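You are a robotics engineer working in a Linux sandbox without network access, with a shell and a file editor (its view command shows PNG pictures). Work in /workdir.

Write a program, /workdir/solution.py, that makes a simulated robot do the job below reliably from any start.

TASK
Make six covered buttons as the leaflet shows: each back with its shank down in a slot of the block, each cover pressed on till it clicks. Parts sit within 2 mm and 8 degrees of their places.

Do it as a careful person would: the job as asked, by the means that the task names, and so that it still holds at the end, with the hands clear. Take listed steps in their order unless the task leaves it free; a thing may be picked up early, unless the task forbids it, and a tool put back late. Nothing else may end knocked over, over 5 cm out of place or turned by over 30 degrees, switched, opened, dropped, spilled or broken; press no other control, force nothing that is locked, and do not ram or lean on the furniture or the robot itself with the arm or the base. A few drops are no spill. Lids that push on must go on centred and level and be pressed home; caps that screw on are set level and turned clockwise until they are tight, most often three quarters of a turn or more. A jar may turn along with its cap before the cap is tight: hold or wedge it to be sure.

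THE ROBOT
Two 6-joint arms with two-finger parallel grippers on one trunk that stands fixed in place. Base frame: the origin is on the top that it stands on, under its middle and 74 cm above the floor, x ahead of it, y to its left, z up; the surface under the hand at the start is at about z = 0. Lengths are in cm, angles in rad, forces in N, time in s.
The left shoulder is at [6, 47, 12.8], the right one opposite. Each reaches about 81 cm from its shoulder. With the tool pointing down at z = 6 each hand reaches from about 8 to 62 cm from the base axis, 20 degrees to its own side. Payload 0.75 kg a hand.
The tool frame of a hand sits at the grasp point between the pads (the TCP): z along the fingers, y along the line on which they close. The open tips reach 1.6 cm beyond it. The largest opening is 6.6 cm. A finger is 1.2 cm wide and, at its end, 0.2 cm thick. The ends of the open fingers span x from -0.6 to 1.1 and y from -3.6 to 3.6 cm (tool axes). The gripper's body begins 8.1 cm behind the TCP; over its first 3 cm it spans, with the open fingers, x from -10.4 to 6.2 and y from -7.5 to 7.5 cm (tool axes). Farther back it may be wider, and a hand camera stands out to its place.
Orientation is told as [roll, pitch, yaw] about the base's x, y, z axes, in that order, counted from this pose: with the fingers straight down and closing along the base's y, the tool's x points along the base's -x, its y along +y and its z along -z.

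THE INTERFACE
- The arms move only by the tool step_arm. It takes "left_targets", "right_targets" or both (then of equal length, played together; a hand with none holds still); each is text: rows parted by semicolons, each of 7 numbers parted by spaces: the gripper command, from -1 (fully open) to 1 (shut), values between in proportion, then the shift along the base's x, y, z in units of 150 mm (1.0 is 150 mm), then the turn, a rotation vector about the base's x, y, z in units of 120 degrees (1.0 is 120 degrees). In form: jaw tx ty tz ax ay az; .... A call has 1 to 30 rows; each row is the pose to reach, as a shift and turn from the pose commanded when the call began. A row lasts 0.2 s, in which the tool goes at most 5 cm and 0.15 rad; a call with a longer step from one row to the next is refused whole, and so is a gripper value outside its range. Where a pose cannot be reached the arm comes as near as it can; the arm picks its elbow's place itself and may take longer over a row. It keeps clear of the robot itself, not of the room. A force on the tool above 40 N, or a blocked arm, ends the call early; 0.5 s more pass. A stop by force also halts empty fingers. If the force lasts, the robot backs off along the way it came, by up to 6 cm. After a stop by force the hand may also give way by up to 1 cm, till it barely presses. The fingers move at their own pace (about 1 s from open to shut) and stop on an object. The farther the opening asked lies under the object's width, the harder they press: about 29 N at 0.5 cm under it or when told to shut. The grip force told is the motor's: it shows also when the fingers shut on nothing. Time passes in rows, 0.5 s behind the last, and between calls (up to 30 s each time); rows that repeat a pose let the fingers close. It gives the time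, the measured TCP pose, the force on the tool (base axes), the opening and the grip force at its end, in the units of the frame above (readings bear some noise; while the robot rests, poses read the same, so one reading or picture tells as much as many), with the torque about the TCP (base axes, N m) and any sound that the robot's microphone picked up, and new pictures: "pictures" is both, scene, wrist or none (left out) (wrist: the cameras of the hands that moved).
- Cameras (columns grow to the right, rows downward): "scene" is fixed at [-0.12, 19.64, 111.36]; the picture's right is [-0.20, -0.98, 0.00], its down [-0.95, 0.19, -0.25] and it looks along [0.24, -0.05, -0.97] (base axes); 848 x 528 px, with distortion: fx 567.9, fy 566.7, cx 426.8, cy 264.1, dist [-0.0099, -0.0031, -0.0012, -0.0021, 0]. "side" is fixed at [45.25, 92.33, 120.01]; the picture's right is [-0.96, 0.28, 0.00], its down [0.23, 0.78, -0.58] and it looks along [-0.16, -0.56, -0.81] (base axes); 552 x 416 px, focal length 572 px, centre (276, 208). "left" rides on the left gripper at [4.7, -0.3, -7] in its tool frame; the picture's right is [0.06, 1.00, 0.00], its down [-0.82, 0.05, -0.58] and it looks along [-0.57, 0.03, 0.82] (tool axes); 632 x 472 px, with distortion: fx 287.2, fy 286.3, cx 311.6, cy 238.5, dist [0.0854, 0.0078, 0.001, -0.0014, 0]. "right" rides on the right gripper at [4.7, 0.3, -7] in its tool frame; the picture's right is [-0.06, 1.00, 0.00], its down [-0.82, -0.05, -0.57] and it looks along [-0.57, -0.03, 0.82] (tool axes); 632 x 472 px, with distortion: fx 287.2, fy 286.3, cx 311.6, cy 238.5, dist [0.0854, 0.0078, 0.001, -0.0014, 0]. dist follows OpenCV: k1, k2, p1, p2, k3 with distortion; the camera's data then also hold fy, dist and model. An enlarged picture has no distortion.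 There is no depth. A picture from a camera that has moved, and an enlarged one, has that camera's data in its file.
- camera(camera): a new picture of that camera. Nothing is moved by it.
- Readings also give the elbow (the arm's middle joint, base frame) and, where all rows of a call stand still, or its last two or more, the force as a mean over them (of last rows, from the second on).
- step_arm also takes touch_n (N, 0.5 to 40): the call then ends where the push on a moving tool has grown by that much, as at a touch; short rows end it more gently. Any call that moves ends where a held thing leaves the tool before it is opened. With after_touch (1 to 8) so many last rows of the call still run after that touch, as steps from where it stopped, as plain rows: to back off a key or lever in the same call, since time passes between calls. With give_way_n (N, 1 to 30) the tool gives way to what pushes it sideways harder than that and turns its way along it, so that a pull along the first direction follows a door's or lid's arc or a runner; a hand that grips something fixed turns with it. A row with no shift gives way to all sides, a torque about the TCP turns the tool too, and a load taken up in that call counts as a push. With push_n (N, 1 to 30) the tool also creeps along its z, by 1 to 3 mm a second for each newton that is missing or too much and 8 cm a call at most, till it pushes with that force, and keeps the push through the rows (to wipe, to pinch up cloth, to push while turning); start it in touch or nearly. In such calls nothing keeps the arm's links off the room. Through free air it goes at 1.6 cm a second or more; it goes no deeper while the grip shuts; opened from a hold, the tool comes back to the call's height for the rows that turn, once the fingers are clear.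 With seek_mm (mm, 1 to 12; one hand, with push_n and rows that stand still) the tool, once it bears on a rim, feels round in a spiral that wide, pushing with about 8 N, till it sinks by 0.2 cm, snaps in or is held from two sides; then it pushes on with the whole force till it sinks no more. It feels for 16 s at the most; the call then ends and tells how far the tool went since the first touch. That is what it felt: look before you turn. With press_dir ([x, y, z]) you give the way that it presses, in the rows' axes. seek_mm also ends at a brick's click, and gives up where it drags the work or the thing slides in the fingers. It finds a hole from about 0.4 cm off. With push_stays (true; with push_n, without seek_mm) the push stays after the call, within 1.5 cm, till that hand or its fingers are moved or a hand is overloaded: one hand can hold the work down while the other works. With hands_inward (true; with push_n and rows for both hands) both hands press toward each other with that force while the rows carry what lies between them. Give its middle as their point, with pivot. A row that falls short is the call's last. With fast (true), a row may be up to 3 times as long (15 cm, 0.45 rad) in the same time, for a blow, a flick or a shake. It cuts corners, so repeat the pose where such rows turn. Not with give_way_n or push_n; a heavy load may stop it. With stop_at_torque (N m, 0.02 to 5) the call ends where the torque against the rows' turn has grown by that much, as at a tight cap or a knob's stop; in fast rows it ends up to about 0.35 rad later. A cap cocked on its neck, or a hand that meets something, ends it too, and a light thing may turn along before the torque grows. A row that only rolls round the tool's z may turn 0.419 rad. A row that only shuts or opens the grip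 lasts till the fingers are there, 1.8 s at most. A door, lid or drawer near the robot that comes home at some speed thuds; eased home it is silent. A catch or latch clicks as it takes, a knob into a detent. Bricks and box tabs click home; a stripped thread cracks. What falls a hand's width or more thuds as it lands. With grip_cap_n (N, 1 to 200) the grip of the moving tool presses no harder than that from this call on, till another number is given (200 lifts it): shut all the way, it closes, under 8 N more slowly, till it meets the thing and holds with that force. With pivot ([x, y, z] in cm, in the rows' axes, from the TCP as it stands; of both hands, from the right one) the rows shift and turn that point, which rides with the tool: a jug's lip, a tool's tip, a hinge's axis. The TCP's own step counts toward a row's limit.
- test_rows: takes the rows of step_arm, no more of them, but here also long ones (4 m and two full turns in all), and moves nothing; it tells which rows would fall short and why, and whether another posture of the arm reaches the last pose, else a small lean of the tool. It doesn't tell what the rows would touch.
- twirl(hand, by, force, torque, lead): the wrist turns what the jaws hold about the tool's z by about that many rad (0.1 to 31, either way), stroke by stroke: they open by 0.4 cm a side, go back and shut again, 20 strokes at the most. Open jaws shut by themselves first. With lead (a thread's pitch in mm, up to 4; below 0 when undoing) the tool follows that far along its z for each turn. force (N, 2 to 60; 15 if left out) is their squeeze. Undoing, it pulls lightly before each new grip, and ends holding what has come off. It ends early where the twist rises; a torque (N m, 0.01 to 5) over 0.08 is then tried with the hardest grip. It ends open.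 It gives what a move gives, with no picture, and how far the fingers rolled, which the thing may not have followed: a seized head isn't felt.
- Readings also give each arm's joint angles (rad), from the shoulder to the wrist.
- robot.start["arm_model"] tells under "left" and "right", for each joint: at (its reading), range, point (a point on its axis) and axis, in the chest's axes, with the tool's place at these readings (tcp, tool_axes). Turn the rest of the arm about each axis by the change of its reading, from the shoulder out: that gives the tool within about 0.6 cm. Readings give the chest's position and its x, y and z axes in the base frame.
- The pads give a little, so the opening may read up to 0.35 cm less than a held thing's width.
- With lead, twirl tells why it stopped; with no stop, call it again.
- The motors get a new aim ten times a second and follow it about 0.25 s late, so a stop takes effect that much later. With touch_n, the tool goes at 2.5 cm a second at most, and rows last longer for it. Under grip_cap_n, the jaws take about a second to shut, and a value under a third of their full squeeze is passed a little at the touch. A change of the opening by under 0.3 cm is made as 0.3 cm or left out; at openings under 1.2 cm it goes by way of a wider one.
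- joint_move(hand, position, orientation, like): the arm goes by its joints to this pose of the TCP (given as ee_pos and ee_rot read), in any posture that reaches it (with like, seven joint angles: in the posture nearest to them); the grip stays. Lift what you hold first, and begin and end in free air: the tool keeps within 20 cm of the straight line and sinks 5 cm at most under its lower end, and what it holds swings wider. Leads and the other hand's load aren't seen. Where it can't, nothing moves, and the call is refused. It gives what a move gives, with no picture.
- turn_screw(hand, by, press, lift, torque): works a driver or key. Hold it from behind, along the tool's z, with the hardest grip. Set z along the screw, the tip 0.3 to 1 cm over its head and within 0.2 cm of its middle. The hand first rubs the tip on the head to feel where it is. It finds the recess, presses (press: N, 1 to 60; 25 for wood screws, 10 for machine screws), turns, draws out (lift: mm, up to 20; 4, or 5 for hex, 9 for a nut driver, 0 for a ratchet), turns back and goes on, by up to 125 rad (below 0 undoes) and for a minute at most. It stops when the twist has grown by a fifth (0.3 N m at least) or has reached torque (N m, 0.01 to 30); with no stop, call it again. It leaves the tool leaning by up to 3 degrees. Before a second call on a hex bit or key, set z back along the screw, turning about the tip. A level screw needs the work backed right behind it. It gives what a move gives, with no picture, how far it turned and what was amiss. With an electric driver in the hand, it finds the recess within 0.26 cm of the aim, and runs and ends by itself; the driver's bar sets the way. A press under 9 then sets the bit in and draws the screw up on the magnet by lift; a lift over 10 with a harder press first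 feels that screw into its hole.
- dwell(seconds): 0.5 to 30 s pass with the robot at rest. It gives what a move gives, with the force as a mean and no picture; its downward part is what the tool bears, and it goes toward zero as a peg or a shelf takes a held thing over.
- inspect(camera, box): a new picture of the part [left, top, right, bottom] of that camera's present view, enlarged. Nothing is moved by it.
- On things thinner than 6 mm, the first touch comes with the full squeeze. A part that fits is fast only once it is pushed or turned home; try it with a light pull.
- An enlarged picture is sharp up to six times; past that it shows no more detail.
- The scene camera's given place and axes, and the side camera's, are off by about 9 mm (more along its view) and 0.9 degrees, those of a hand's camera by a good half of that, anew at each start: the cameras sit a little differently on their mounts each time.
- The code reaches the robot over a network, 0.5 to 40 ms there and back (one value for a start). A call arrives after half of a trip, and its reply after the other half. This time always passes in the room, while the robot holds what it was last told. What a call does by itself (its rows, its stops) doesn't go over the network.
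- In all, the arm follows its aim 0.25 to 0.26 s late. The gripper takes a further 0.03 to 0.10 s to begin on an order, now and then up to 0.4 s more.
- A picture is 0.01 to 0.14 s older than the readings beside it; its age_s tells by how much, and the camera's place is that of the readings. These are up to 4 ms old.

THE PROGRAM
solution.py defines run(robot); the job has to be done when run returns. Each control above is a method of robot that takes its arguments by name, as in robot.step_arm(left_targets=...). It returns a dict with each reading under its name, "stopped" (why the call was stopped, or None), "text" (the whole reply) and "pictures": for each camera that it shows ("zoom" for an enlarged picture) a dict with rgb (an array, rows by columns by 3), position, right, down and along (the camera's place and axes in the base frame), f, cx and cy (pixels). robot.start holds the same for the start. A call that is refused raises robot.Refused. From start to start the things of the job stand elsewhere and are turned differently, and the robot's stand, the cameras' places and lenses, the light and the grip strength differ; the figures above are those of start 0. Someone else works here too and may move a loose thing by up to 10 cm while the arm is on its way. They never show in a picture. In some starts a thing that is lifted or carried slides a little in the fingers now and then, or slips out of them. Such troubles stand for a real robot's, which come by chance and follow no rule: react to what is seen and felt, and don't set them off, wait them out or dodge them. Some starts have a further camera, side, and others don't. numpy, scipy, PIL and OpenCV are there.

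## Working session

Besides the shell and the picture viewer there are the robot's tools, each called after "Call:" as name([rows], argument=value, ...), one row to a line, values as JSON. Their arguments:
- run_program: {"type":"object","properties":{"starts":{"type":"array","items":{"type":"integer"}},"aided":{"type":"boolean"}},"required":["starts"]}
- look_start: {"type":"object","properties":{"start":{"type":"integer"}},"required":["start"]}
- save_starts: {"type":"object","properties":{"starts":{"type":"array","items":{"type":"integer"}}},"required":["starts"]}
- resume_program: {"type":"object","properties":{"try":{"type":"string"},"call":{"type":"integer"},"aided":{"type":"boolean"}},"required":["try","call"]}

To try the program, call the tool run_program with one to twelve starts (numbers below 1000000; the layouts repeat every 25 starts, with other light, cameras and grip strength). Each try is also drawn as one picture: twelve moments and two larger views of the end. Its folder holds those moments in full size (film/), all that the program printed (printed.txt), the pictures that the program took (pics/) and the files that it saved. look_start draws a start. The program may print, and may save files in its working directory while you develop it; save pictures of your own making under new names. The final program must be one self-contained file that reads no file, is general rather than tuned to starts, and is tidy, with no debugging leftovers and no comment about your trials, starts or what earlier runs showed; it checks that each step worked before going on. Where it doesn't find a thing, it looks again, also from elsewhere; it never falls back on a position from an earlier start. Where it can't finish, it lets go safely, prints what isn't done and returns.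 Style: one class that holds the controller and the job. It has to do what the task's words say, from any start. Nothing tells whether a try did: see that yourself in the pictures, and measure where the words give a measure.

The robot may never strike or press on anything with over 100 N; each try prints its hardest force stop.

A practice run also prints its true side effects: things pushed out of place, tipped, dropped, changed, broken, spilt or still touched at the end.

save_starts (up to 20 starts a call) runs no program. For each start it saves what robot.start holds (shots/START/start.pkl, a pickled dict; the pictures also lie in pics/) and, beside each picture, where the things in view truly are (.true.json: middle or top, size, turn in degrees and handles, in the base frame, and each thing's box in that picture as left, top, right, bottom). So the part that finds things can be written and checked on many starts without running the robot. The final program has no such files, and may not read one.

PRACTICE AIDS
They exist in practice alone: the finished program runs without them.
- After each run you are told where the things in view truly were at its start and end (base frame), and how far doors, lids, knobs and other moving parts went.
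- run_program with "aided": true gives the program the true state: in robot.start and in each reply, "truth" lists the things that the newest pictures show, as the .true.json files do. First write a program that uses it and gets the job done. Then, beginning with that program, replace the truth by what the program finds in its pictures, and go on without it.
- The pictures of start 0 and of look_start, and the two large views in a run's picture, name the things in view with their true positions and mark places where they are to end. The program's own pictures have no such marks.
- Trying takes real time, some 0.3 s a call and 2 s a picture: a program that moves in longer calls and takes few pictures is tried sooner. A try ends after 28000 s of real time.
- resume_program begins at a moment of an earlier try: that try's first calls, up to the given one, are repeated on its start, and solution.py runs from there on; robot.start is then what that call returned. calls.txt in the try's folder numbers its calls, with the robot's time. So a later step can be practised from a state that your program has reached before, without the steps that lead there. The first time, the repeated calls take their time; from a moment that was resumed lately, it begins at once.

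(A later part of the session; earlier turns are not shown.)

View /workdir/tmp/g0.png

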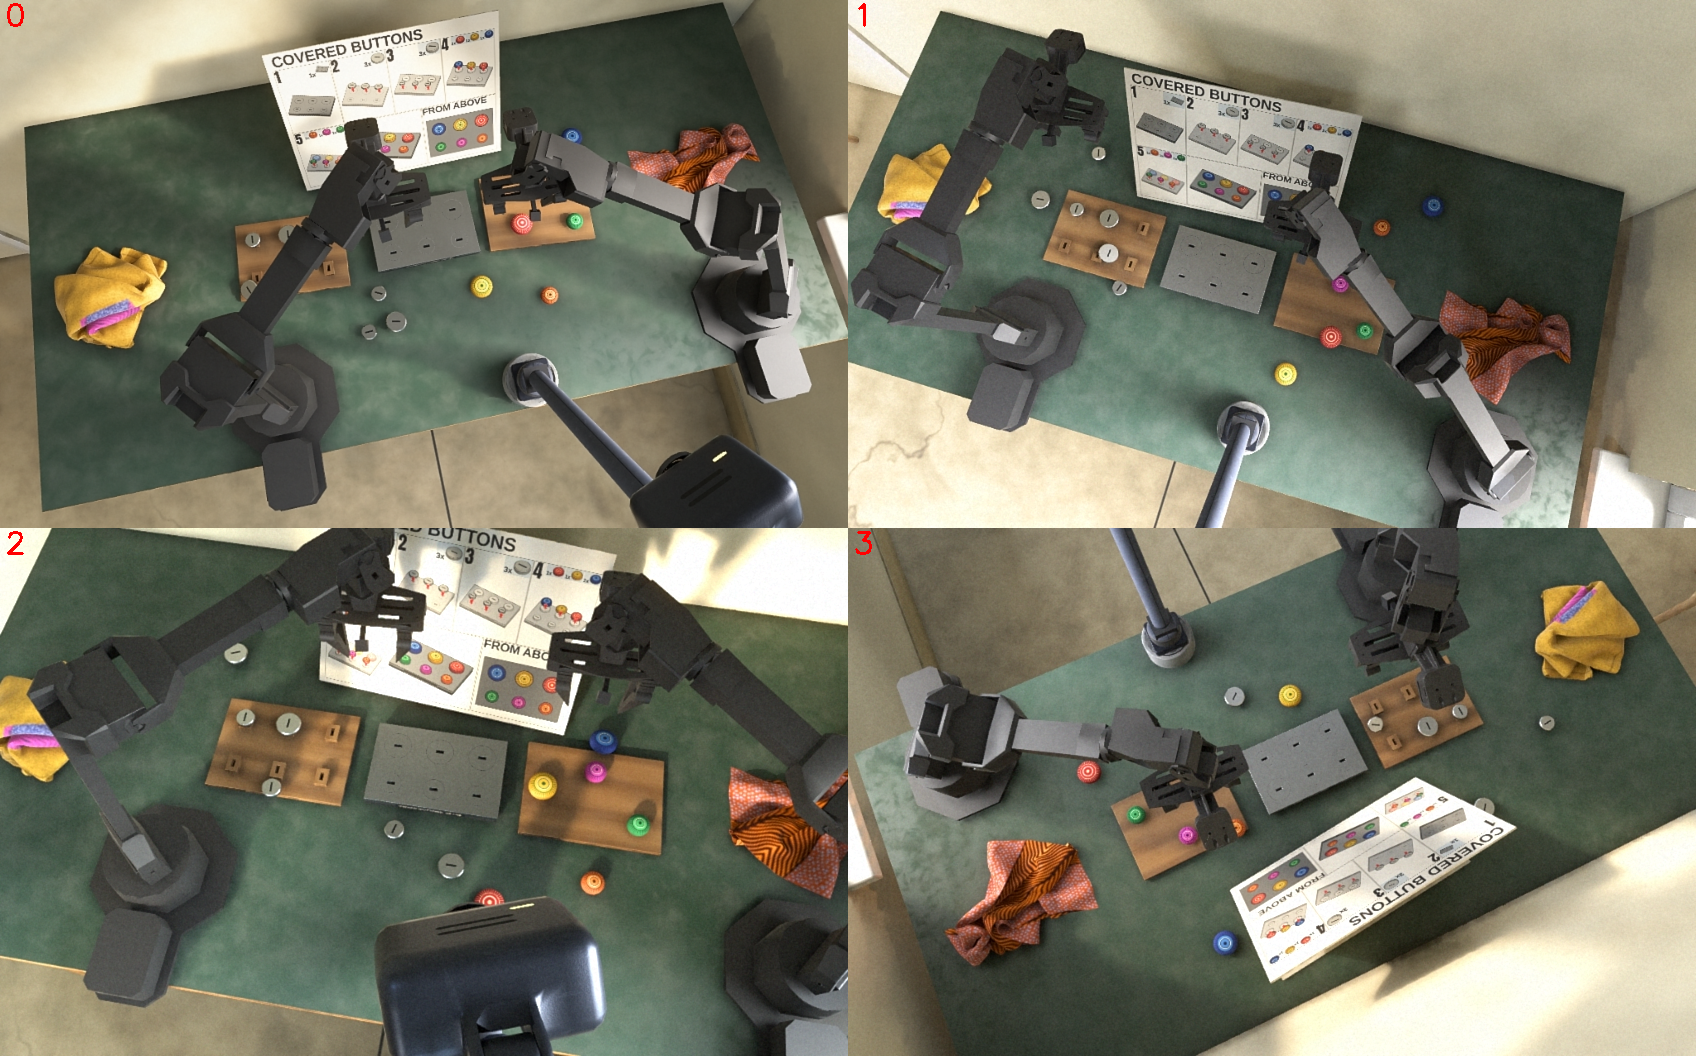

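```bash
cd /workdir && cat > tmp/tr.py <<'E'
import json,glob,sys
def truth(s):
    th={}
    for f in sorted(glob.glob(f'/workdir/shots/{s}/pics/*.true.json')):
        for t in json.load(open(f))['things']:
            th[(t['name'],tuple(t.get('centre',t.get('top',[0,0,0]))))]=t
    return [t for k,t in sorted(th.items())]
if __name__=='__main__':
  for s in range(25):
    out=[]
    for t in truth(s):
        if 'size' not in t: out.append(str(t)); continue
        n=''.join(w[:2] for w in t['name'].split() if w!='button')
        out.append(f"{n}({t['centre'][0]:.0f},{t['centre'][1]:.0f}" + (f",y{t['yaw']:.0f}" if 'cover' not in t['name'] and 'n back' not in t['name'] else '')+(f",T{t['tilt']} z{t['centre'][2]}" if t['tilt'] else '')+")")
    print(s,' '.join(out))
E
python3 tmp/tr.py
```

```text
0 babo(34,41,y-93) blco(48,-22) bl(34,14,y-90) le(57,15,y-89) cobo(34,-10) grco(29,-17) laba(16,23) laba(28,50,T24 z1.6) laba(38,41) orco(16,-8) pico(38,-11) reco(31,-6) smba(16,28) smba(23,25) smba(38,48) yeco(20,5)
1 babo(29,39,y-90) blco(55,-26) bl(29,14,y-90) le(50,15,y-86) cobo(29,-11) grco(25,-18) laba(26,37,T24 z1.6) laba(33,39) laba(33,55) orco(47,-16) pico(33,-11) reco(22,-12) smba(19,32) smba(33,46) smba(46,46) yeco(12,-5)
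2 babo(29,34,y-90) blco(39,-17,T12 z1.1) bl(29,9,y-90) le(50,10,y-95) cobo(29,-16) grco(25,-23) laba(14,4) laba(33,34) laba(45,46) orco(15,-17) pico(33,-16) reco(9,-2) smba(18,14) smba(21,34) smba(33,41) yeco(29,-8)
3 babo(34,39,y-90) blco(59,-14) bl(34,14,y-90) le(58,13,y-84) cobo(34,-12) grco(30,-20) laba(16,7) laba(38,39) laba(57,42) orco(40,-3) pico(38,-12) reco(18,-25) smba(33,30,T31 z1.5) smba(38,46) smba(47,61) yeco(20,17)
4 babo(34,39,y-90) blco(19,-21) bl(34,14,y-90) le(58,15,y-95) cobo(35,-13) grco(31,-20) laba(34,56) laba(38,39) laba(43,57) orco(29,-13) pico(39,-13) reco(16,-5) smba(30,29) smba(38,46) smba(48,41) yeco(36,-3)
5 babo(34,44,y-90) blco(20,3) bl(34,19,y-90) le(58,22,y-94) grco(30,-13) laba(18,29) laba(25,56,T24 z0.8) laba(38,44) orco(48,-17) {'name': 'orange neckerchief', 'centre': [36.4, -42.4, 2.0], 'corners': [[22.7, -42.4, 0.8], [42.8, -52.6, 0.1], [42.8, -28.0, 0.1], [29.2, -28.5, 0.1]], 'top_z': 7.6, 'own_corners': [[34.7, -55.5, 0.1], [40.9, -42.5, 0.1], [42.8, -28.0, 0.1], [24.0, -40.4, 0.1]], 'lies_open': 0.24, 'box': [446, 330, 516, 416]} pico(38,-6) reco(47,-9) smba(28,34) smba(38,51) smba(48,52) yeco(19,-14)
6 babo(29,39,y-90) blco(21,-26) bl(29,14,y-90) le(50,15,y-87) cobo(29,-11) grco(25,-18) laba(21,40) laba(33,39) laba(37,55) orco(52,-20) pico(33,-11) reco(12,-5) smba(15,35) smba(33,46) smba(43,42) yeco(32,-1)
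7 babo(29,34,y-90) blco(16,-27) bl(29,9,y-90) le(53,10,y-87) cobo(29,-16) grco(25,-24) laba(9,31) laba(32,51) laba(33,34) orco(37,-9) pico(33,-17) reco(15,-7) smba(14,4) smba(33,41) smba(44,38) yeco(14,-15)
8 babo(33,42,y-96) blco(47,-13) bl(34,14,y-90) le(54,14,y-90) cobo(34,-11) grco(30,-18) laba(18,22) laba(26,34,T1 z1.6) laba(37,41) orco(50,-22) pico(38,-11) reco(21,11) smba(38,48) smba(39,32,T31 z1.5) smba(52,43) yeco(21,-7)
9 babo(34,44,y-90) blco(56,-16) bl(34,19,y-90) le(58,18,y-87) grco(30,-14) laba(20,50) laba(27,54,T26 z1.6) laba(38,44) orco(20,9) {'name': 'orange neckerchief', 'centre': [36.4, -42.4, 2.0], 'corners': [[22.7, -42.4, 0.8], [42.8, -52.6, 0.1], [42.8, -28.0, 0.1], [29.2, -28.5, 0.1]], 'top_z': 7.6, 'own_corners': [[34.7, -55.5, 0.1], [40.9, -42.5, 0.1], [42.8, -28.0, 0.1], [24.0, -40.4, 0.1]], 'lies_open': 0.24, 'box': [350, 93, 430, 153]} pico(39,-8) reco(19,1) smba(30,62) smba(38,51) smba(50,55) yeco(24,-24)
10 babo(34,39,y-90) blco(49,-13) bl(34,14,y-90) le(58,15,y-95) cobo(34,-11) grco(30,-18) laba(26,32,T47 z1.4) laba(38,39) laba(57,45) orco(11,-5) pico(38,-11) reco(21,-20) smba(23,24) smba(23,54) smba(38,46) yeco(21,4)
11 babo(34,39,y-90) blco(54,-25) bl(34,14,y-90) le(57,12,y-78) cobo(34,-11) grco(30,-18) laba(27,30,T24 z1.6) laba(38,39) laba(49,53) orco(59,-18) pico(38,-11) reco(20,-18) smba(20,6) smba(38,46) smba(56,49) yeco(16,-6)
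12 babo(29,39,y-90) blco(12,-21) le(51,15,y-94) grco(25,-18) laba(15,10) laba(22,50) laba(33,39) orco(48,-12) {'name': 'orange neckerchief', 'centre': [31.4, -47.4, 2.0], 'corners': [[17.7, -47.4, 0.8], [37.8, -57.6, 0.1], [37.8, -33.0, 0.1], [24.2, -33.5, 0.1]], 'top_z': 7.6, 'own_corners': [[29.7, -60.5, 0.1], [35.9, -47.5, 0.1], [37.8, -33.0, 0.1], [19.0, -45.4, 0.1]], 'lies_open': 0.24, 'box': [375, 369, 510, 416]} pico(33,-11) reco(32,-22) smba(17,33) smba(33,46) smba(40,54) yeco(15,-6) {'name': 'yellow t-shirt', 'centre': [27.5, 78.0, 2.2], 'corners': [[16.9, 74.9, 1.0], [33.1, 66.4, 0.5], [38.5, 79.8, 1.5], [27.2, 87.5, 1.7]], 'top_z': 6.5, 'own_corners': [[32.5, 80.3, 0.3], [27.1, 77.4, 0.2], [24.3, 84.2, 0.1], [31.9, 66.5, 0.1]], 'lies_open': 0.22, 'neck': [23.0, 74.5, 0.2], 'box': [115, 86, 177, 125]}
13 babo(29,34,y-90) blco(54,-24) bl(29,9,y-90) le(51,8,y-91) cobo(29,-16) grco(25,-23) laba(13,19) laba(33,34) laba(44,39) orco(35,-7) pico(33,-16) reco(12,-12) smba(15,26) smba(25,44,T31 z1.5) smba(33,41) yeco(20,-8,T14 z1.2)
14 babo(34,39,y-90) blco(12,2) bl(34,14,y-90) cobo(34,-11) grco(29,-18) laba(19,32) laba(33,29) laba(38,39) orco(19,7) {'name': 'orange neckerchief', 'centre': [36.4, -47.4, 2.0], 'corners': [[22.7, -47.4, 0.8], [42.8, -57.6, 0.1], [42.8, -33.0, 0.1], [29.2, -33.5, 0.1]], 'top_z': 7.6, 'own_corners': [[34.7, -60.5, 0.1], [40.9, -47.5, 0.1], [42.8, -33.0, 0.1], [24.0, -45.4, 0.1]], 'lies_open': 0.24, 'box': [383, 307, 488, 416]} pico(38,-12) reco(51,-18) smba(26,49) smba(38,46) smba(38,56) yeco(28,-1,T19 z1.4)
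15 babo(34,34,y-90) blco(54,-20) bl(34,9,y-90) le(57,11,y-95) cobo(34,-16) grco(30,-23) laba(15,19) laba(38,34) laba(47,37) orco(47,-20) pico(38,-16) reco(30,-16) smba(38,41) smba(40,59) smba(58,43) yeco(18,3)
16 babo(29,34,y-90) blco(16,-26) bl(29,9,y-90) le(52,9,y-94) cobo(29,-16) grco(25,-23) laba(29,57) laba(33,34) laba(51,48) orco(53,-22) pico(33,-16) reco(15,-7) smba(21,37) smba(33,41) smba(48,42) yeco(11,0)
17 babo(29,34,y-90) blco(15,-18) cobo(29,-15) grco(25,-22) laba(23,32,T24 z1.6) laba(33,34) laba(46,53) orco(16,13) {'name': 'orange neckerchief', 'centre': [31.4, -52.4, 2.0], 'corners': [[17.7, -52.4, 0.8], [37.8, -62.6, 0.1], [37.8, -38.0, 0.1], [24.2, -38.5, 0.1]], 'top_z': 7.6, 'own_corners': [[29.7, -65.5, 0.1], [35.9, -52.5, 0.1], [37.8, -38.0, 0.1], [19.0, -50.4, 0.1]], 'lies_open': 0.24, 'box': [385, 302, 499, 382]} pico(33,-15) reco(13,-25) smba(33,41) smba(36,27) smba(43,41) yeco(35,-6) {'name': 'yellow t-shirt', 'centre': [27.5, 73.0, 2.2], 'corners': [[16.9, 69.9, 1.0], [33.1, 61.4, 0.5], [38.5, 74.8, 1.5], [27.2, 82.5, 1.7]], 'top_z': 6.5, 'own_corners': [[32.5, 75.3, 0.3], [27.1, 72.4, 0.2], [24.3, 79.2, 0.1], [31.9, 61.5, 0.1]], 'lies_open': 0.22, 'neck': [23.0, 69.5, 0.2], 'box': [71, 108, 130, 149]}
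18 babo(34,39,y-90) blco(51,-14) bl(34,14,y-90) le(58,14,y-93) cobo(35,-10) grco(31,-18) laba(20,36) laba(38,39) laba(50,51) orco(34,-5) pico(39,-10) reco(22,-24) smba(17,10) smba(28,30,T2 z1.6) smba(38,46) yeco(17,-2)
19 babo(34,39,y-90) blco(9,-10) bl(34,14,y-90) le(57,11,y-92) grco(30,-18) laba(20,45) laba(38,39) laba(52,50) orco(15,4) {'name': 'orange neckerchief', 'centre': [36.4, -47.4, 2.0], 'corners': [[22.7, -47.4, 0.8], [42.8, -57.6, 0.1], [42.8, -33.0, 0.1], [29.2, -33.5, 0.1]], 'top_z': 7.6, 'own_corners': [[34.7, -60.5, 0.1], [40.9, -47.5, 0.1], [42.8, -33.0, 0.1], [24.0, -45.4, 0.1]], 'lies_open': 0.24, 'box': [381, 362, 534, 416]} pico(38,-11) reco(48,-21) smba(21,26) smba(38,46) smba(58,43) yeco(33,-2)
20 babo(34,45,y-92) blco(23,-5) bl(34,19,y-90) le(57,19,y-87) grco(31,-12) laba(19,14) laba(31,55,T25 z1.6) laba(38,45) orco(33,5) {'name': 'orange neckerchief', 'centre': [36.4, -42.4, 2.0], 'corners': [[22.7, -42.4, 0.8], [42.8, -52.6, 0.1], [42.8, -28.0, 0.1], [29.2, -28.5, 0.1]], 'top_z': 7.6, 'own_corners': [[34.7, -55.5, 0.1], [40.9, -42.5, 0.1], [42.8, -28.0, 0.1], [24.0, -40.4, 0.1]], 'lies_open': 0.24, 'box': [369, 348, 484, 416]} pico(39,-5) reco(55,-18) smba(17,37) smba(21,50) smba(39,52) yeco(25,-22)
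21 babo(34,39,y-90) blco(52,-31) bl(34,14,y-90) le(57,11,y-80) cobo(34,-11) grco(30,-18) laba(11,33) laba(21,22) laba(38,39) orco(13,-8) pico(38,-11) reco(41,-17) smba(18,7) smba(23,37) smba(38,46) yeco(35,-3)
22 babo(34,44,y-90) blco(49,-23) bl(34,19,y-90) le(58,20,y-103) cobo(34,-6) grco(30,-13) laba(35,65) laba(38,44) laba(50,54) orco(18,-14) pico(38,-6) reco(49,-11) smba(18,5) smba(20,34) smba(38,51) yeco(25,4,T13 z1.2)
23 babo(29,34,y-90) blco(17,-18) bl(29,9,y-90) le(49,11,y-91) cobo(29,-16) grco(25,-23) laba(20,36) laba(33,34) laba(46,36) orco(35,-6) pico(33,-16) reco(24,-10) smba(17,25) smba(22,52) smba(33,41) yeco(15,18)
24 babo(34,39,y-90) blco(51,-28) bl(34,14,y-90) le(57,15,y-94) cobo(35,-10) grco(30,-17) laba(27,37,T24 z1.6) laba(31,48,T24 z1.6) laba(38,39) pico(39,-10) reco(20,9) smba(16,29) smba(34,57) smba(38,46) yeco(18,17)
```

View /workdir/tmp/g4.png

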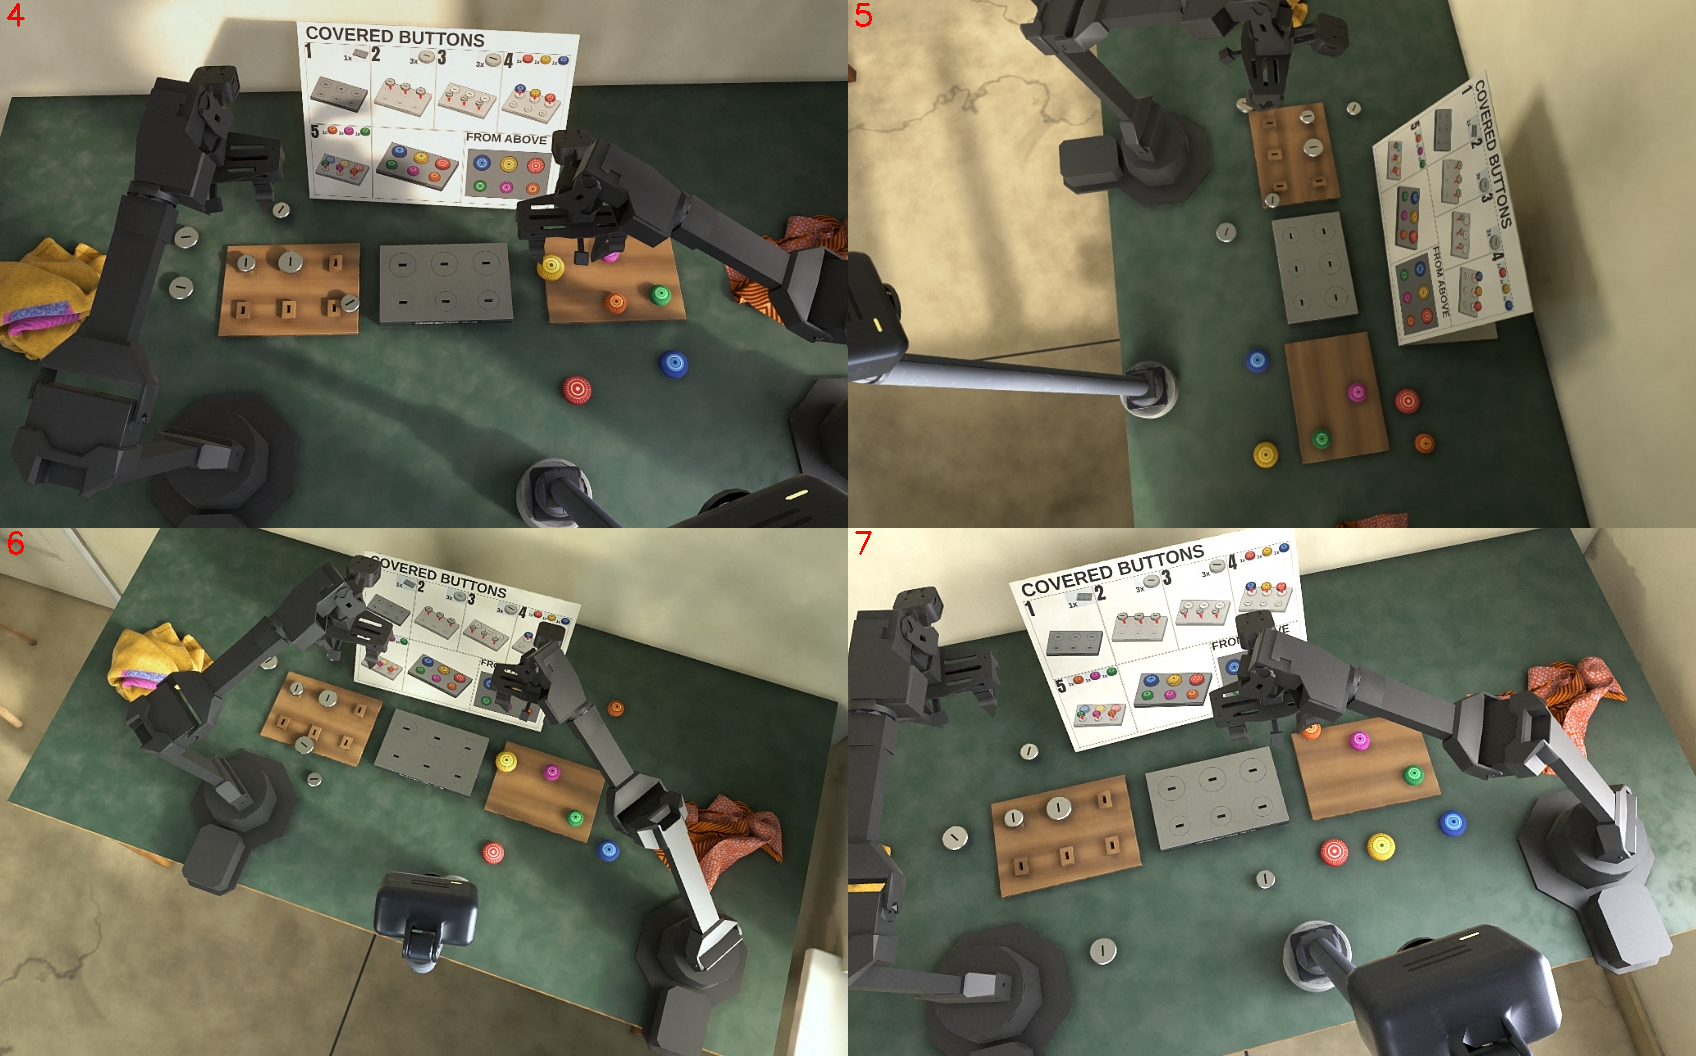

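View /workdir/tmp/g8.png

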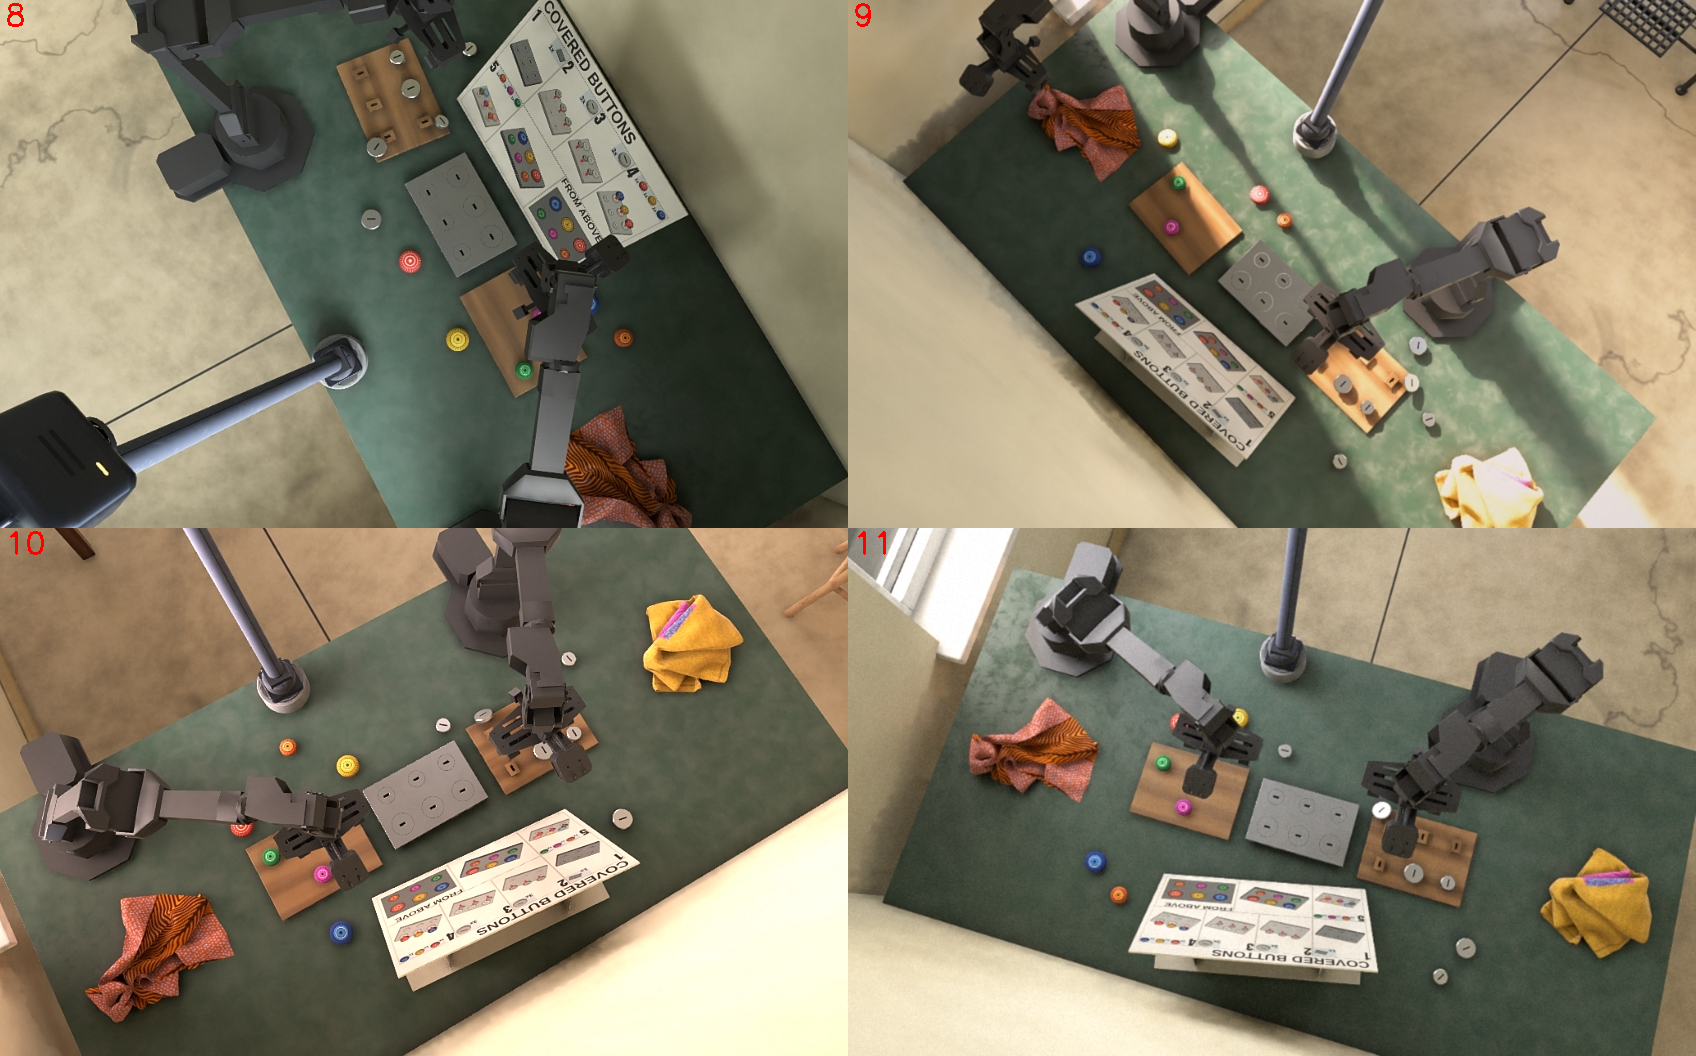

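```bash
cd /workdir && cat > solution.py <<'E'
import numpy as np, pickle
from scipy.spatial.transform import Rotation as Rot
def run(robot):
    print(robot.start.get('truth'))
    r=robot.inspect(camera='scene',box=[290,15,590,215]); print(r['text']); print({k:(v if k!='rgb' else v.shape) for k,v in r['pictures']['zoom'].items()})
    print(r.keys())
    r=robot.inspect(camera='scene',box=[370,230,520,340])
    r=robot.inspect(camera='scene',box=[210,230,370,340])
    r=robot.inspect(camera='right',box=[200,100,400,300]); print({k:(v if k!='rgb' else v.shape) for k,v in r['pictures']['zoom'].items()})
    r=robot.inspect(camera='right',box=[0,0,632,472]); print({k:(v if k!='rgb' else v.shape) for k,v in r['pictures']['zoom'].items()})
    r=robot.camera(camera='left'); print(r['text'])
    rows=';'.join(f'-1 0 0 {-i*3/15:.4f} 0 0 0' for i in range(1,9))
    r=robot.step_arm(left_targets=rows,pictures='wrist'); print(r['text']); print(r.get('truth'))
    r=robot.inspect(camera='left',box=[160,0,480,280])
    r=robot.dwell(seconds=1.0); print(r['text'])
    r=robot.step_arm(left_targets='1 0 0 0 0 0 0',pictures='wrist'); print(r['text'])
    r=robot.inspect(camera='left',box=[240,130,400,290])
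    print(robot.test_rows(left_targets='1 0 -3 0 0 0 0;1 0 -5 0 0 0 0'))
E
```

```text
(no output)
```

Call:
run_program(starts=[4], aided=true)

```text
start 4: the program ran to its end; ended at 5 s after 12 calls; force stops 0; side effects: none; picture: runs/003_start4/film.png
truly, at the start (base frame, cm): large button back middle [43.1, 56.8, 0.8], turned -86.0 degrees; large button back middle [37.7, 39.0, 1.6], turned 0.0 degrees; large button back middle [33.9, 56.5, 0.8], turned -103.0 degrees; small button back middle [37.7, 46.2, 1.6], turned 0.0 degrees; small button back middle [30.2, 29.2, 1.6], turned -58.0 degrees; small button back middle [47.9, 41.4, 0.8], turned -29.0 degrees; blue button cover middle [19.3, -21.0, 0.7], turned -130.0 degrees; yellow button cover middle [36.1, -3.4, 1.5], turned -172.0 degrees; red button cover middle [15.6, -5.4, 0.7], turned -24.0 degrees; green button cover middle [30.7, -20.5, 1.5], turned -90.0 degrees; pink button cover middle [38.6, -13.3, 1.5], turned -90.0 degrees; orange button cover middle [29.4, -13.1, 1.5], turned 32.0 degrees; cover board middle [34.6, -13.3, 0.4], turned -90.0 degrees; button block middle [33.7, 14.0, 1.0], turned -90.0 degrees; back board middle [33.7, 39.0, 0.8], turned -90.0 degrees; button leaflet middle [58.5, 15.0, 13.3], turned -95.0 degrees
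truly, at the end (base frame, cm): large button back middle [43.1, 56.8, 0.8], turned -86.0 degrees; large button back middle [37.7, 39.0, 1.6], turned 0.0 degrees; large button back middle [33.9, 56.5, 0.8], turned -103.0 degrees; small button back middle [37.7, 46.2, 1.6], turned 0.0 degrees; small button back middle [30.2, 29.2, 1.6], turned -58.0 degrees; small button back middle [47.9, 41.4, 0.8], turned -29.0 degrees; blue button cover middle [19.3, -21.0, 0.7], turned -130.0 degrees; yellow button cover middle [36.1, -3.4, 1.5], turned -172.0 degrees; red button cover middle [15.6, -5.4, 0.7], turned -24.0 degrees; green button cover middle [30.7, -20.5, 1.5], turned -90.0 degrees; pink button cover middle [38.6, -13.3, 1.5], turned -90.0 degrees; orange button cover middle [29.4, -13.1, 1.5], turned 32.0 degrees; back board middle [33.7, 39.0, 0.8], turned -90.0 degrees; cover board middle [34.6, -13.3, 0.4], turned -90.0 degrees; button block middle [33.7, 14.0, 1.0], turned -90.0 degrees; button leaflet middle [58.5, 15.0, 13.3], turned -95.0 degrees
t: row 1, 2 (row 1: the arm would meet the other arm; short by 11.7 cm and 0.0 rad; no clear posture reaches the last pose from here)', 'left hand would fall short': 'row 1, 2 (row 1: the arm would meet the other arm; short by 11.7 cm and 0.0 rad; no clear posture reaches the last pose from here)', 'truth': [{'name': 'large button back', 'centre': [43.1, 56.8, 0.8], 'size': [4.0, 4.0, 1.6], 'yaw': -86.0, 'tilt': 0, 'foot_top_z': [0.0, 1.6]}, {'name': 'large button back', 'centre': [37.7, 39.0, 1.6], 'size': [4.0, 4.0, 1.6], 'yaw': 0.0, 'tilt': 0, 'foot_top_z': [0.8, 2.4]}, {'name': 'large button back', 'centre': [33.9, 56.5, 0.8], 'size': [4.0, 4.0, 1.6], 'yaw': -103.0, 'tilt': 0, 'foot_top_z': [0.0, 1.6]}, {'name':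 'small button back', 'centre': [37.7, 46.2, 1.6], 'size': [3.0, 3.0, 1.6], 'yaw': 0.0, 'tilt': 0, 'foot_top_z': [0.8, 2.4]}, {'name': 'small button back', 'centre': [30.2, 29.2, 1.6], 'size': [3.0, 3.0, 1.6], 'yaw': -58.0, 'tilt': 0, 'foot_top_z': [0.8, 2.4]}, {'name': 'small button back', 'centre': [47.9, 41.4, 0.8], 'size': [3.0, 3.0, 1.6], 'yaw': -29.0, 'tilt': 0, 'foot_top_z': [0.0, 1.6]}, {'name': 'blue button cover', 'centre': [19.3, -21.0, 0.7], 'size': [4.4, 4.4, 1.4], 'yaw': -130.0, 'tilt': 0, 'foot_top_z': [0.0, 1.4]}, {'name': 'yellow button cover', 'centre': [36.1, -3.4, 1.5], 'size': [4.4, 4.4, 1.4], 'yaw': -172.0, 'tilt': 0, 'foot_top_z': [0.8, 2.2]}, {'name': 'red button cover', 'centre': [15.6, -5.4, 0.7], 'size': [4.4, 4.4, 1.4], 'yaw': -24.0, 'tilt': 0, 'foot_top_z': [0.0, 1.4]}, {'name': 'green button cover', 'centre': [30.7, -20.5, 1.5], 'size': [3.4, 3.4, 1.4], 'yaw': -90.0, 'tilt': 0, 'foot_top_z': [0.8, 2.2]}, {'name': 'pink button cover', 'centre': [38.6, -13.3, 1.5], 'size': [3.4, 3.4, 1.4], 'yaw': -90.0, 'tilt': 0, 'foot_top_z': [0.8, 2.2]}, {'name': 'orange button cover', 'centre': [29.4, -13.1, 1.5], 'size': [3.4, 3.4, 1.4], 'yaw': 32.0, 'tilt': 0, 'foot_top_z': [0.8, 2.2]}, {'name': 'back board', 'centre': [33.7, 39.0, 0.8], 'size': [22.0, 16.0, 1.6], 'yaw': -90.0, 'tilt': 0, 'foot_top_z': [0.0, 1.6]}, {'name': 'cover board', 'centre': [34.6, -13.3, 0.4], 'size': [22.0, 16.0, 0.8], 'yaw': -90.0, 'tilt': 0, 'foot_top_z': [0.0, 0.8]}, {'name': 'button block', 'centre': [33.7, 14.0, 1.0], 'size': [21.0, 13.5, 2.0], 'yaw': -90.0, 'tilt': 0, 'foot_top_z': [0.0, 2.0]}, {'name': 'button leaflet', 'centre': [58.5, 15.0, 13.3], 'size': [42.0, 19.3, 26.5], 'yaw': -95.0, 'tilt': 0, 'foot_top_z': [0.0, 26.5]}], 'pictures': {}}
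```

```bash
cd /workdir/runs/003_start4 && ls -R . && cat calls.txt && cut -c1-700 printed.txt | grep -v "^\[{"
```

```text
.:
calls.txt
film
film.png
pics
printed.txt
solution.py

./film:
00_0s.png
01_0s.png
02_0s.png
03_5s.png
04_5s.png
05_5s.png
06_5s.png
07_5s.png
08_5s.png
09_5s.png
10_5s.png
11_5s.png

./pics:
000_left.json
000_left.png
000_right.json
000_right.png
000_scene.json
000_scene.png
000_side.json
000_side.png
001_zoom.json
001_zoom.png
002_zoom.json
002_zoom.png
003_zoom.json
003_zoom.png
004_zoom.json
004_zoom.png
005_zoom.json
005_zoom.png
006_left.json
006_left.png
007_left.json
007_left.png
008_zoom.json
008_zoom.png
010_left.json
010_left.png
012_zoom.json
012_zoom.png
1 0.1 s inspect
2 0.1 s inspect
3 0.1 s inspect
4 0.1 s inspect
5 0.2 s inspect
6 0.2 s camera
7 2.3 s step_arm
8 2.3 s inspect
9 3.8 s dwell
10 5.3 s step_arm
11 5.3 s inspect
12 5.4 s test_rows
2.62 times; it has an f, cx and cy of its own
{'position': array([-12.02,  16.72, 104.14]), 'right': array([-0.0219, -0.9998,  0.    ]), 'down': array([-0.9056,  0.0198, -0.4237]), 'along': array([ 0.4236, -0.0093, -0.9058]), 'f': 1829.5, 'cx': 388.3, 'cy': 655.6, 'age_s': 0.075, 'rgb': (527, 848, 3)}
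dict_keys(['stopped', 'text', '2.62 times; it has an f, cx and cy of its own', 'truth', 'pictures'])
{'position': array([24.  , -1.27, 28.38]), 'right': array([ 0.0531,  0.9984, -0.0169]), 'down': array([ 0.823 , -0.0342,  0.567 ]), 'along': array([ 0.5656, -0.044 , -0.8236]), 'f': 685.9, 'cx': 342.4, 'cy': 325.6, 'age_s': 0.037, 'rgb': (472, 632, 3)}
{'position': array([24.  , -1.27, 28.38]), 'right': array([ 0.0531,  0.9984, -0.0169]), 'down': array([ 0.823 , -0.0342,  0.567 ]), 'along': array([ 0.5656, -0.044 , -0.8236]), 'f': 302.4, 'cx': 311.8, 'cy': 238.8, 'age_s': 0.033, 'rgb': (472, 632, 3)}
taken
t: 2.3
left_ee_pos: [32.34, 40.89, 6.69]
left_ee_rot: [0.002, 0.002, 0.0]
left_contact_force: [1.0, -0.1, 1.9]
left_moment: [0.1, 0.05, -0.05]
left_finger_gap: 6.6
left_grip_force: 0.1
left_joint angles: [0.229, -0.126, 0.0, 2.285, -0.002, 0.986, 0.229]
left_elbow: [8.09, 46.49, 43.29]
right_ee_pos: [28.76, -1.57, 21.47]
right_ee_rot: [-0.017, 0.01, 0.005]
right_contact_force: [-5.4, -11.2, -5.6]
right_moment: [0.17, -0.1, 0.01]
right_finger_gap: 6.6
right_grip_force: 0.1
right_joint angles: [1.107, 0.616, 0.0, 0.7, 0.002, 1.848, 1.1]
right_elbow: [16.01, -27.2, 33.91]
left joints allow a turn about the tool's z of: [3.142, -2.793]
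chest position: [0.0, 0.01, 12.81]
chest axes: [[1.0, 0.0, 0.0], [0.0, 1.0, 0.0], [0.0, 0.0, 1.0]]
t: 3.8
left_ee_pos: [32.36, 40.89, 6.62]
left_ee_rot: [0.002, 0.002, 0.0]
left_contact_force: [0.6, 0.0, 2.7]
left_mean force: [0.79, -0.03, 3.02]
left_moment: [0.09, 0.15, -0.05]
left_finger_gap: 6.6
left_grip_force: 0.0
left_joint angles: [0.229, -0.124, 0.0, 2.285, -0.002, 0.983, 0.229]
left_elbow: [8.2, 46.5, 43.29]
right_ee_pos: [28.76, -1.57, 21.47]
right_ee_rot: [-0.017, 0.01, 0.005]
right_contact_force: [-4.8, -11.4, -6.1]
right_mean force: [-5.47, -11.02, -5.57]
right_moment: [0.18, -0.05, 0.01]
right_finger_gap: 6.6
right_grip_force: 0.0
right_joint angles: [1.107, 0.616, 0.0, 0.7, 0.002, 1.848, 1.1]
right_elbow: [16.01, -27.2, 33.91]
chest position: [0.0, 0.01, 12.81]
chest axes: [[1.0, 0.0, 0.0], [0.0, 1.0, 0.0], [0.0, 0.0, 1.0]]
t: 5.3
left_ee_pos: [32.24, 40.91, 6.49]
left_ee_rot: [0.004, 0.005, -0.002]
left_contact_force: [2.8, -1.2, 1.9]
left_mean force: [1.89, -0.22, 1.99]
left_moment: [-0.03, 0.17, 0.0]
left_finger_gap: 0.0
left_grip_force: 14.8
left_joint angles: [0.23, -0.122, 0.0, 2.29, -0.003, 0.981, 0.23]
left_elbow: [8.2, 46.5, 43.29]
right_ee_pos: [28.76, -1.57, 21.47]
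right_ee_rot: [-0.017, 0.01, 0.005]
right_contact_force: [-6.1, -10.9, -6.0]
right_mean force: [-5.3, -10.96, -5.41]
right_moment: [0.18, -0.09, -0.04]
right_finger_gap: 6.6
right_grip_force: 0.1
right_joint angles: [1.107, 0.616, 0.0, 0.7, 0.002, 1.848, 1.1]
right_elbow: [16.01, -27.2, 33.91]
left joints allow a turn about the tool's z of: [3.142, -2.793]
chest position: [0.0, 0.01, 12.81]
chest axes: [[1.0, 0.0, 0.0], [0.0, 1.0, 0.0], [0.0, 0.0, 1.0]]
{'stopped': None, 'text': 'left hand would fall short: row 1, 2 (row 1: the arm would meet the other arm; short by 11.7 cm and 0.0 rad; no clear posture reaches the last pose from here)', 'left hand would fall short': 'row 1, 2 (row 1: the arm would meet the other arm; short by 11.7 cm and 0.0 rad; no clear posture reaches the last pose from here)', 'truth': [{'name': 'large button back', 'centre': [43.1, 56.8, 0.8], 'size': [4.0, 4.0, 1.6], 'yaw': -86.0, 'tilt': 0, 'foot_top_z': [0.0, 1.6]}, {'name': 'large button back', 'centre': [37.7, 39.0, 1.6], 'size': [4.0, 4.0, 1.6], 'yaw': 0.0, 'tilt': 0, 'foot_top_z': [0.8, 2.4]}, {'name': 'large button back', 'centre': [33.9, 56.5, 0.8], 'size': [
```

```bash
cd /workdir && cat > mont.py <<'E'
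#!/usr/bin/env python3
import sys, cv2, numpy as np, os
def mont(out, files, cols=2, w=632, h=472):
    ims=[]
    for f in files:
        im=cv2.imread(f) if isinstance(f,str) else f
        s=min(w/im.shape[1],h/im.shape[0]); im=cv2.resize(im,None,fx=s,fy=s,interpolation=cv2.INTER_AREA if s<1 else cv2.INTER_CUBIC)
        c=np.zeros((h,w,3),np.uint8); c[:min(h,im.shape[0]),:min(w,im.shape[1])]=im[:h,:w]
        if isinstance(f,str): cv2.putText(c,os.path.basename(f)[:-4],(3,14),0,0.5,(0,255,255),1)
        ims.append(c)
    while len(ims)%cols: ims.append(np.zeros((h,w,3),np.uint8))
    cv2.imwrite(out,np.vstack([np.hstack(ims[i:i+cols]) for i in range(0,len(ims),cols)]))
if __name__=='__main__':
    cols=int(sys.argv[1]); w=int(sys.argv[2])
    mont('/workdir/tmp/m.png',sys.argv[3:],cols,w,int(w*0.747))
E
chmod +x mont.py; cd runs/003_start4/pics; /workdir/mont.py 3 560 001_zoom.png 002_zoom.png 003_zoom.png 004_zoom.png 007_left.png 008_zoom.png 010_left.png 012_zoom.png 005_zoom.png
```

```text
(no output)
```

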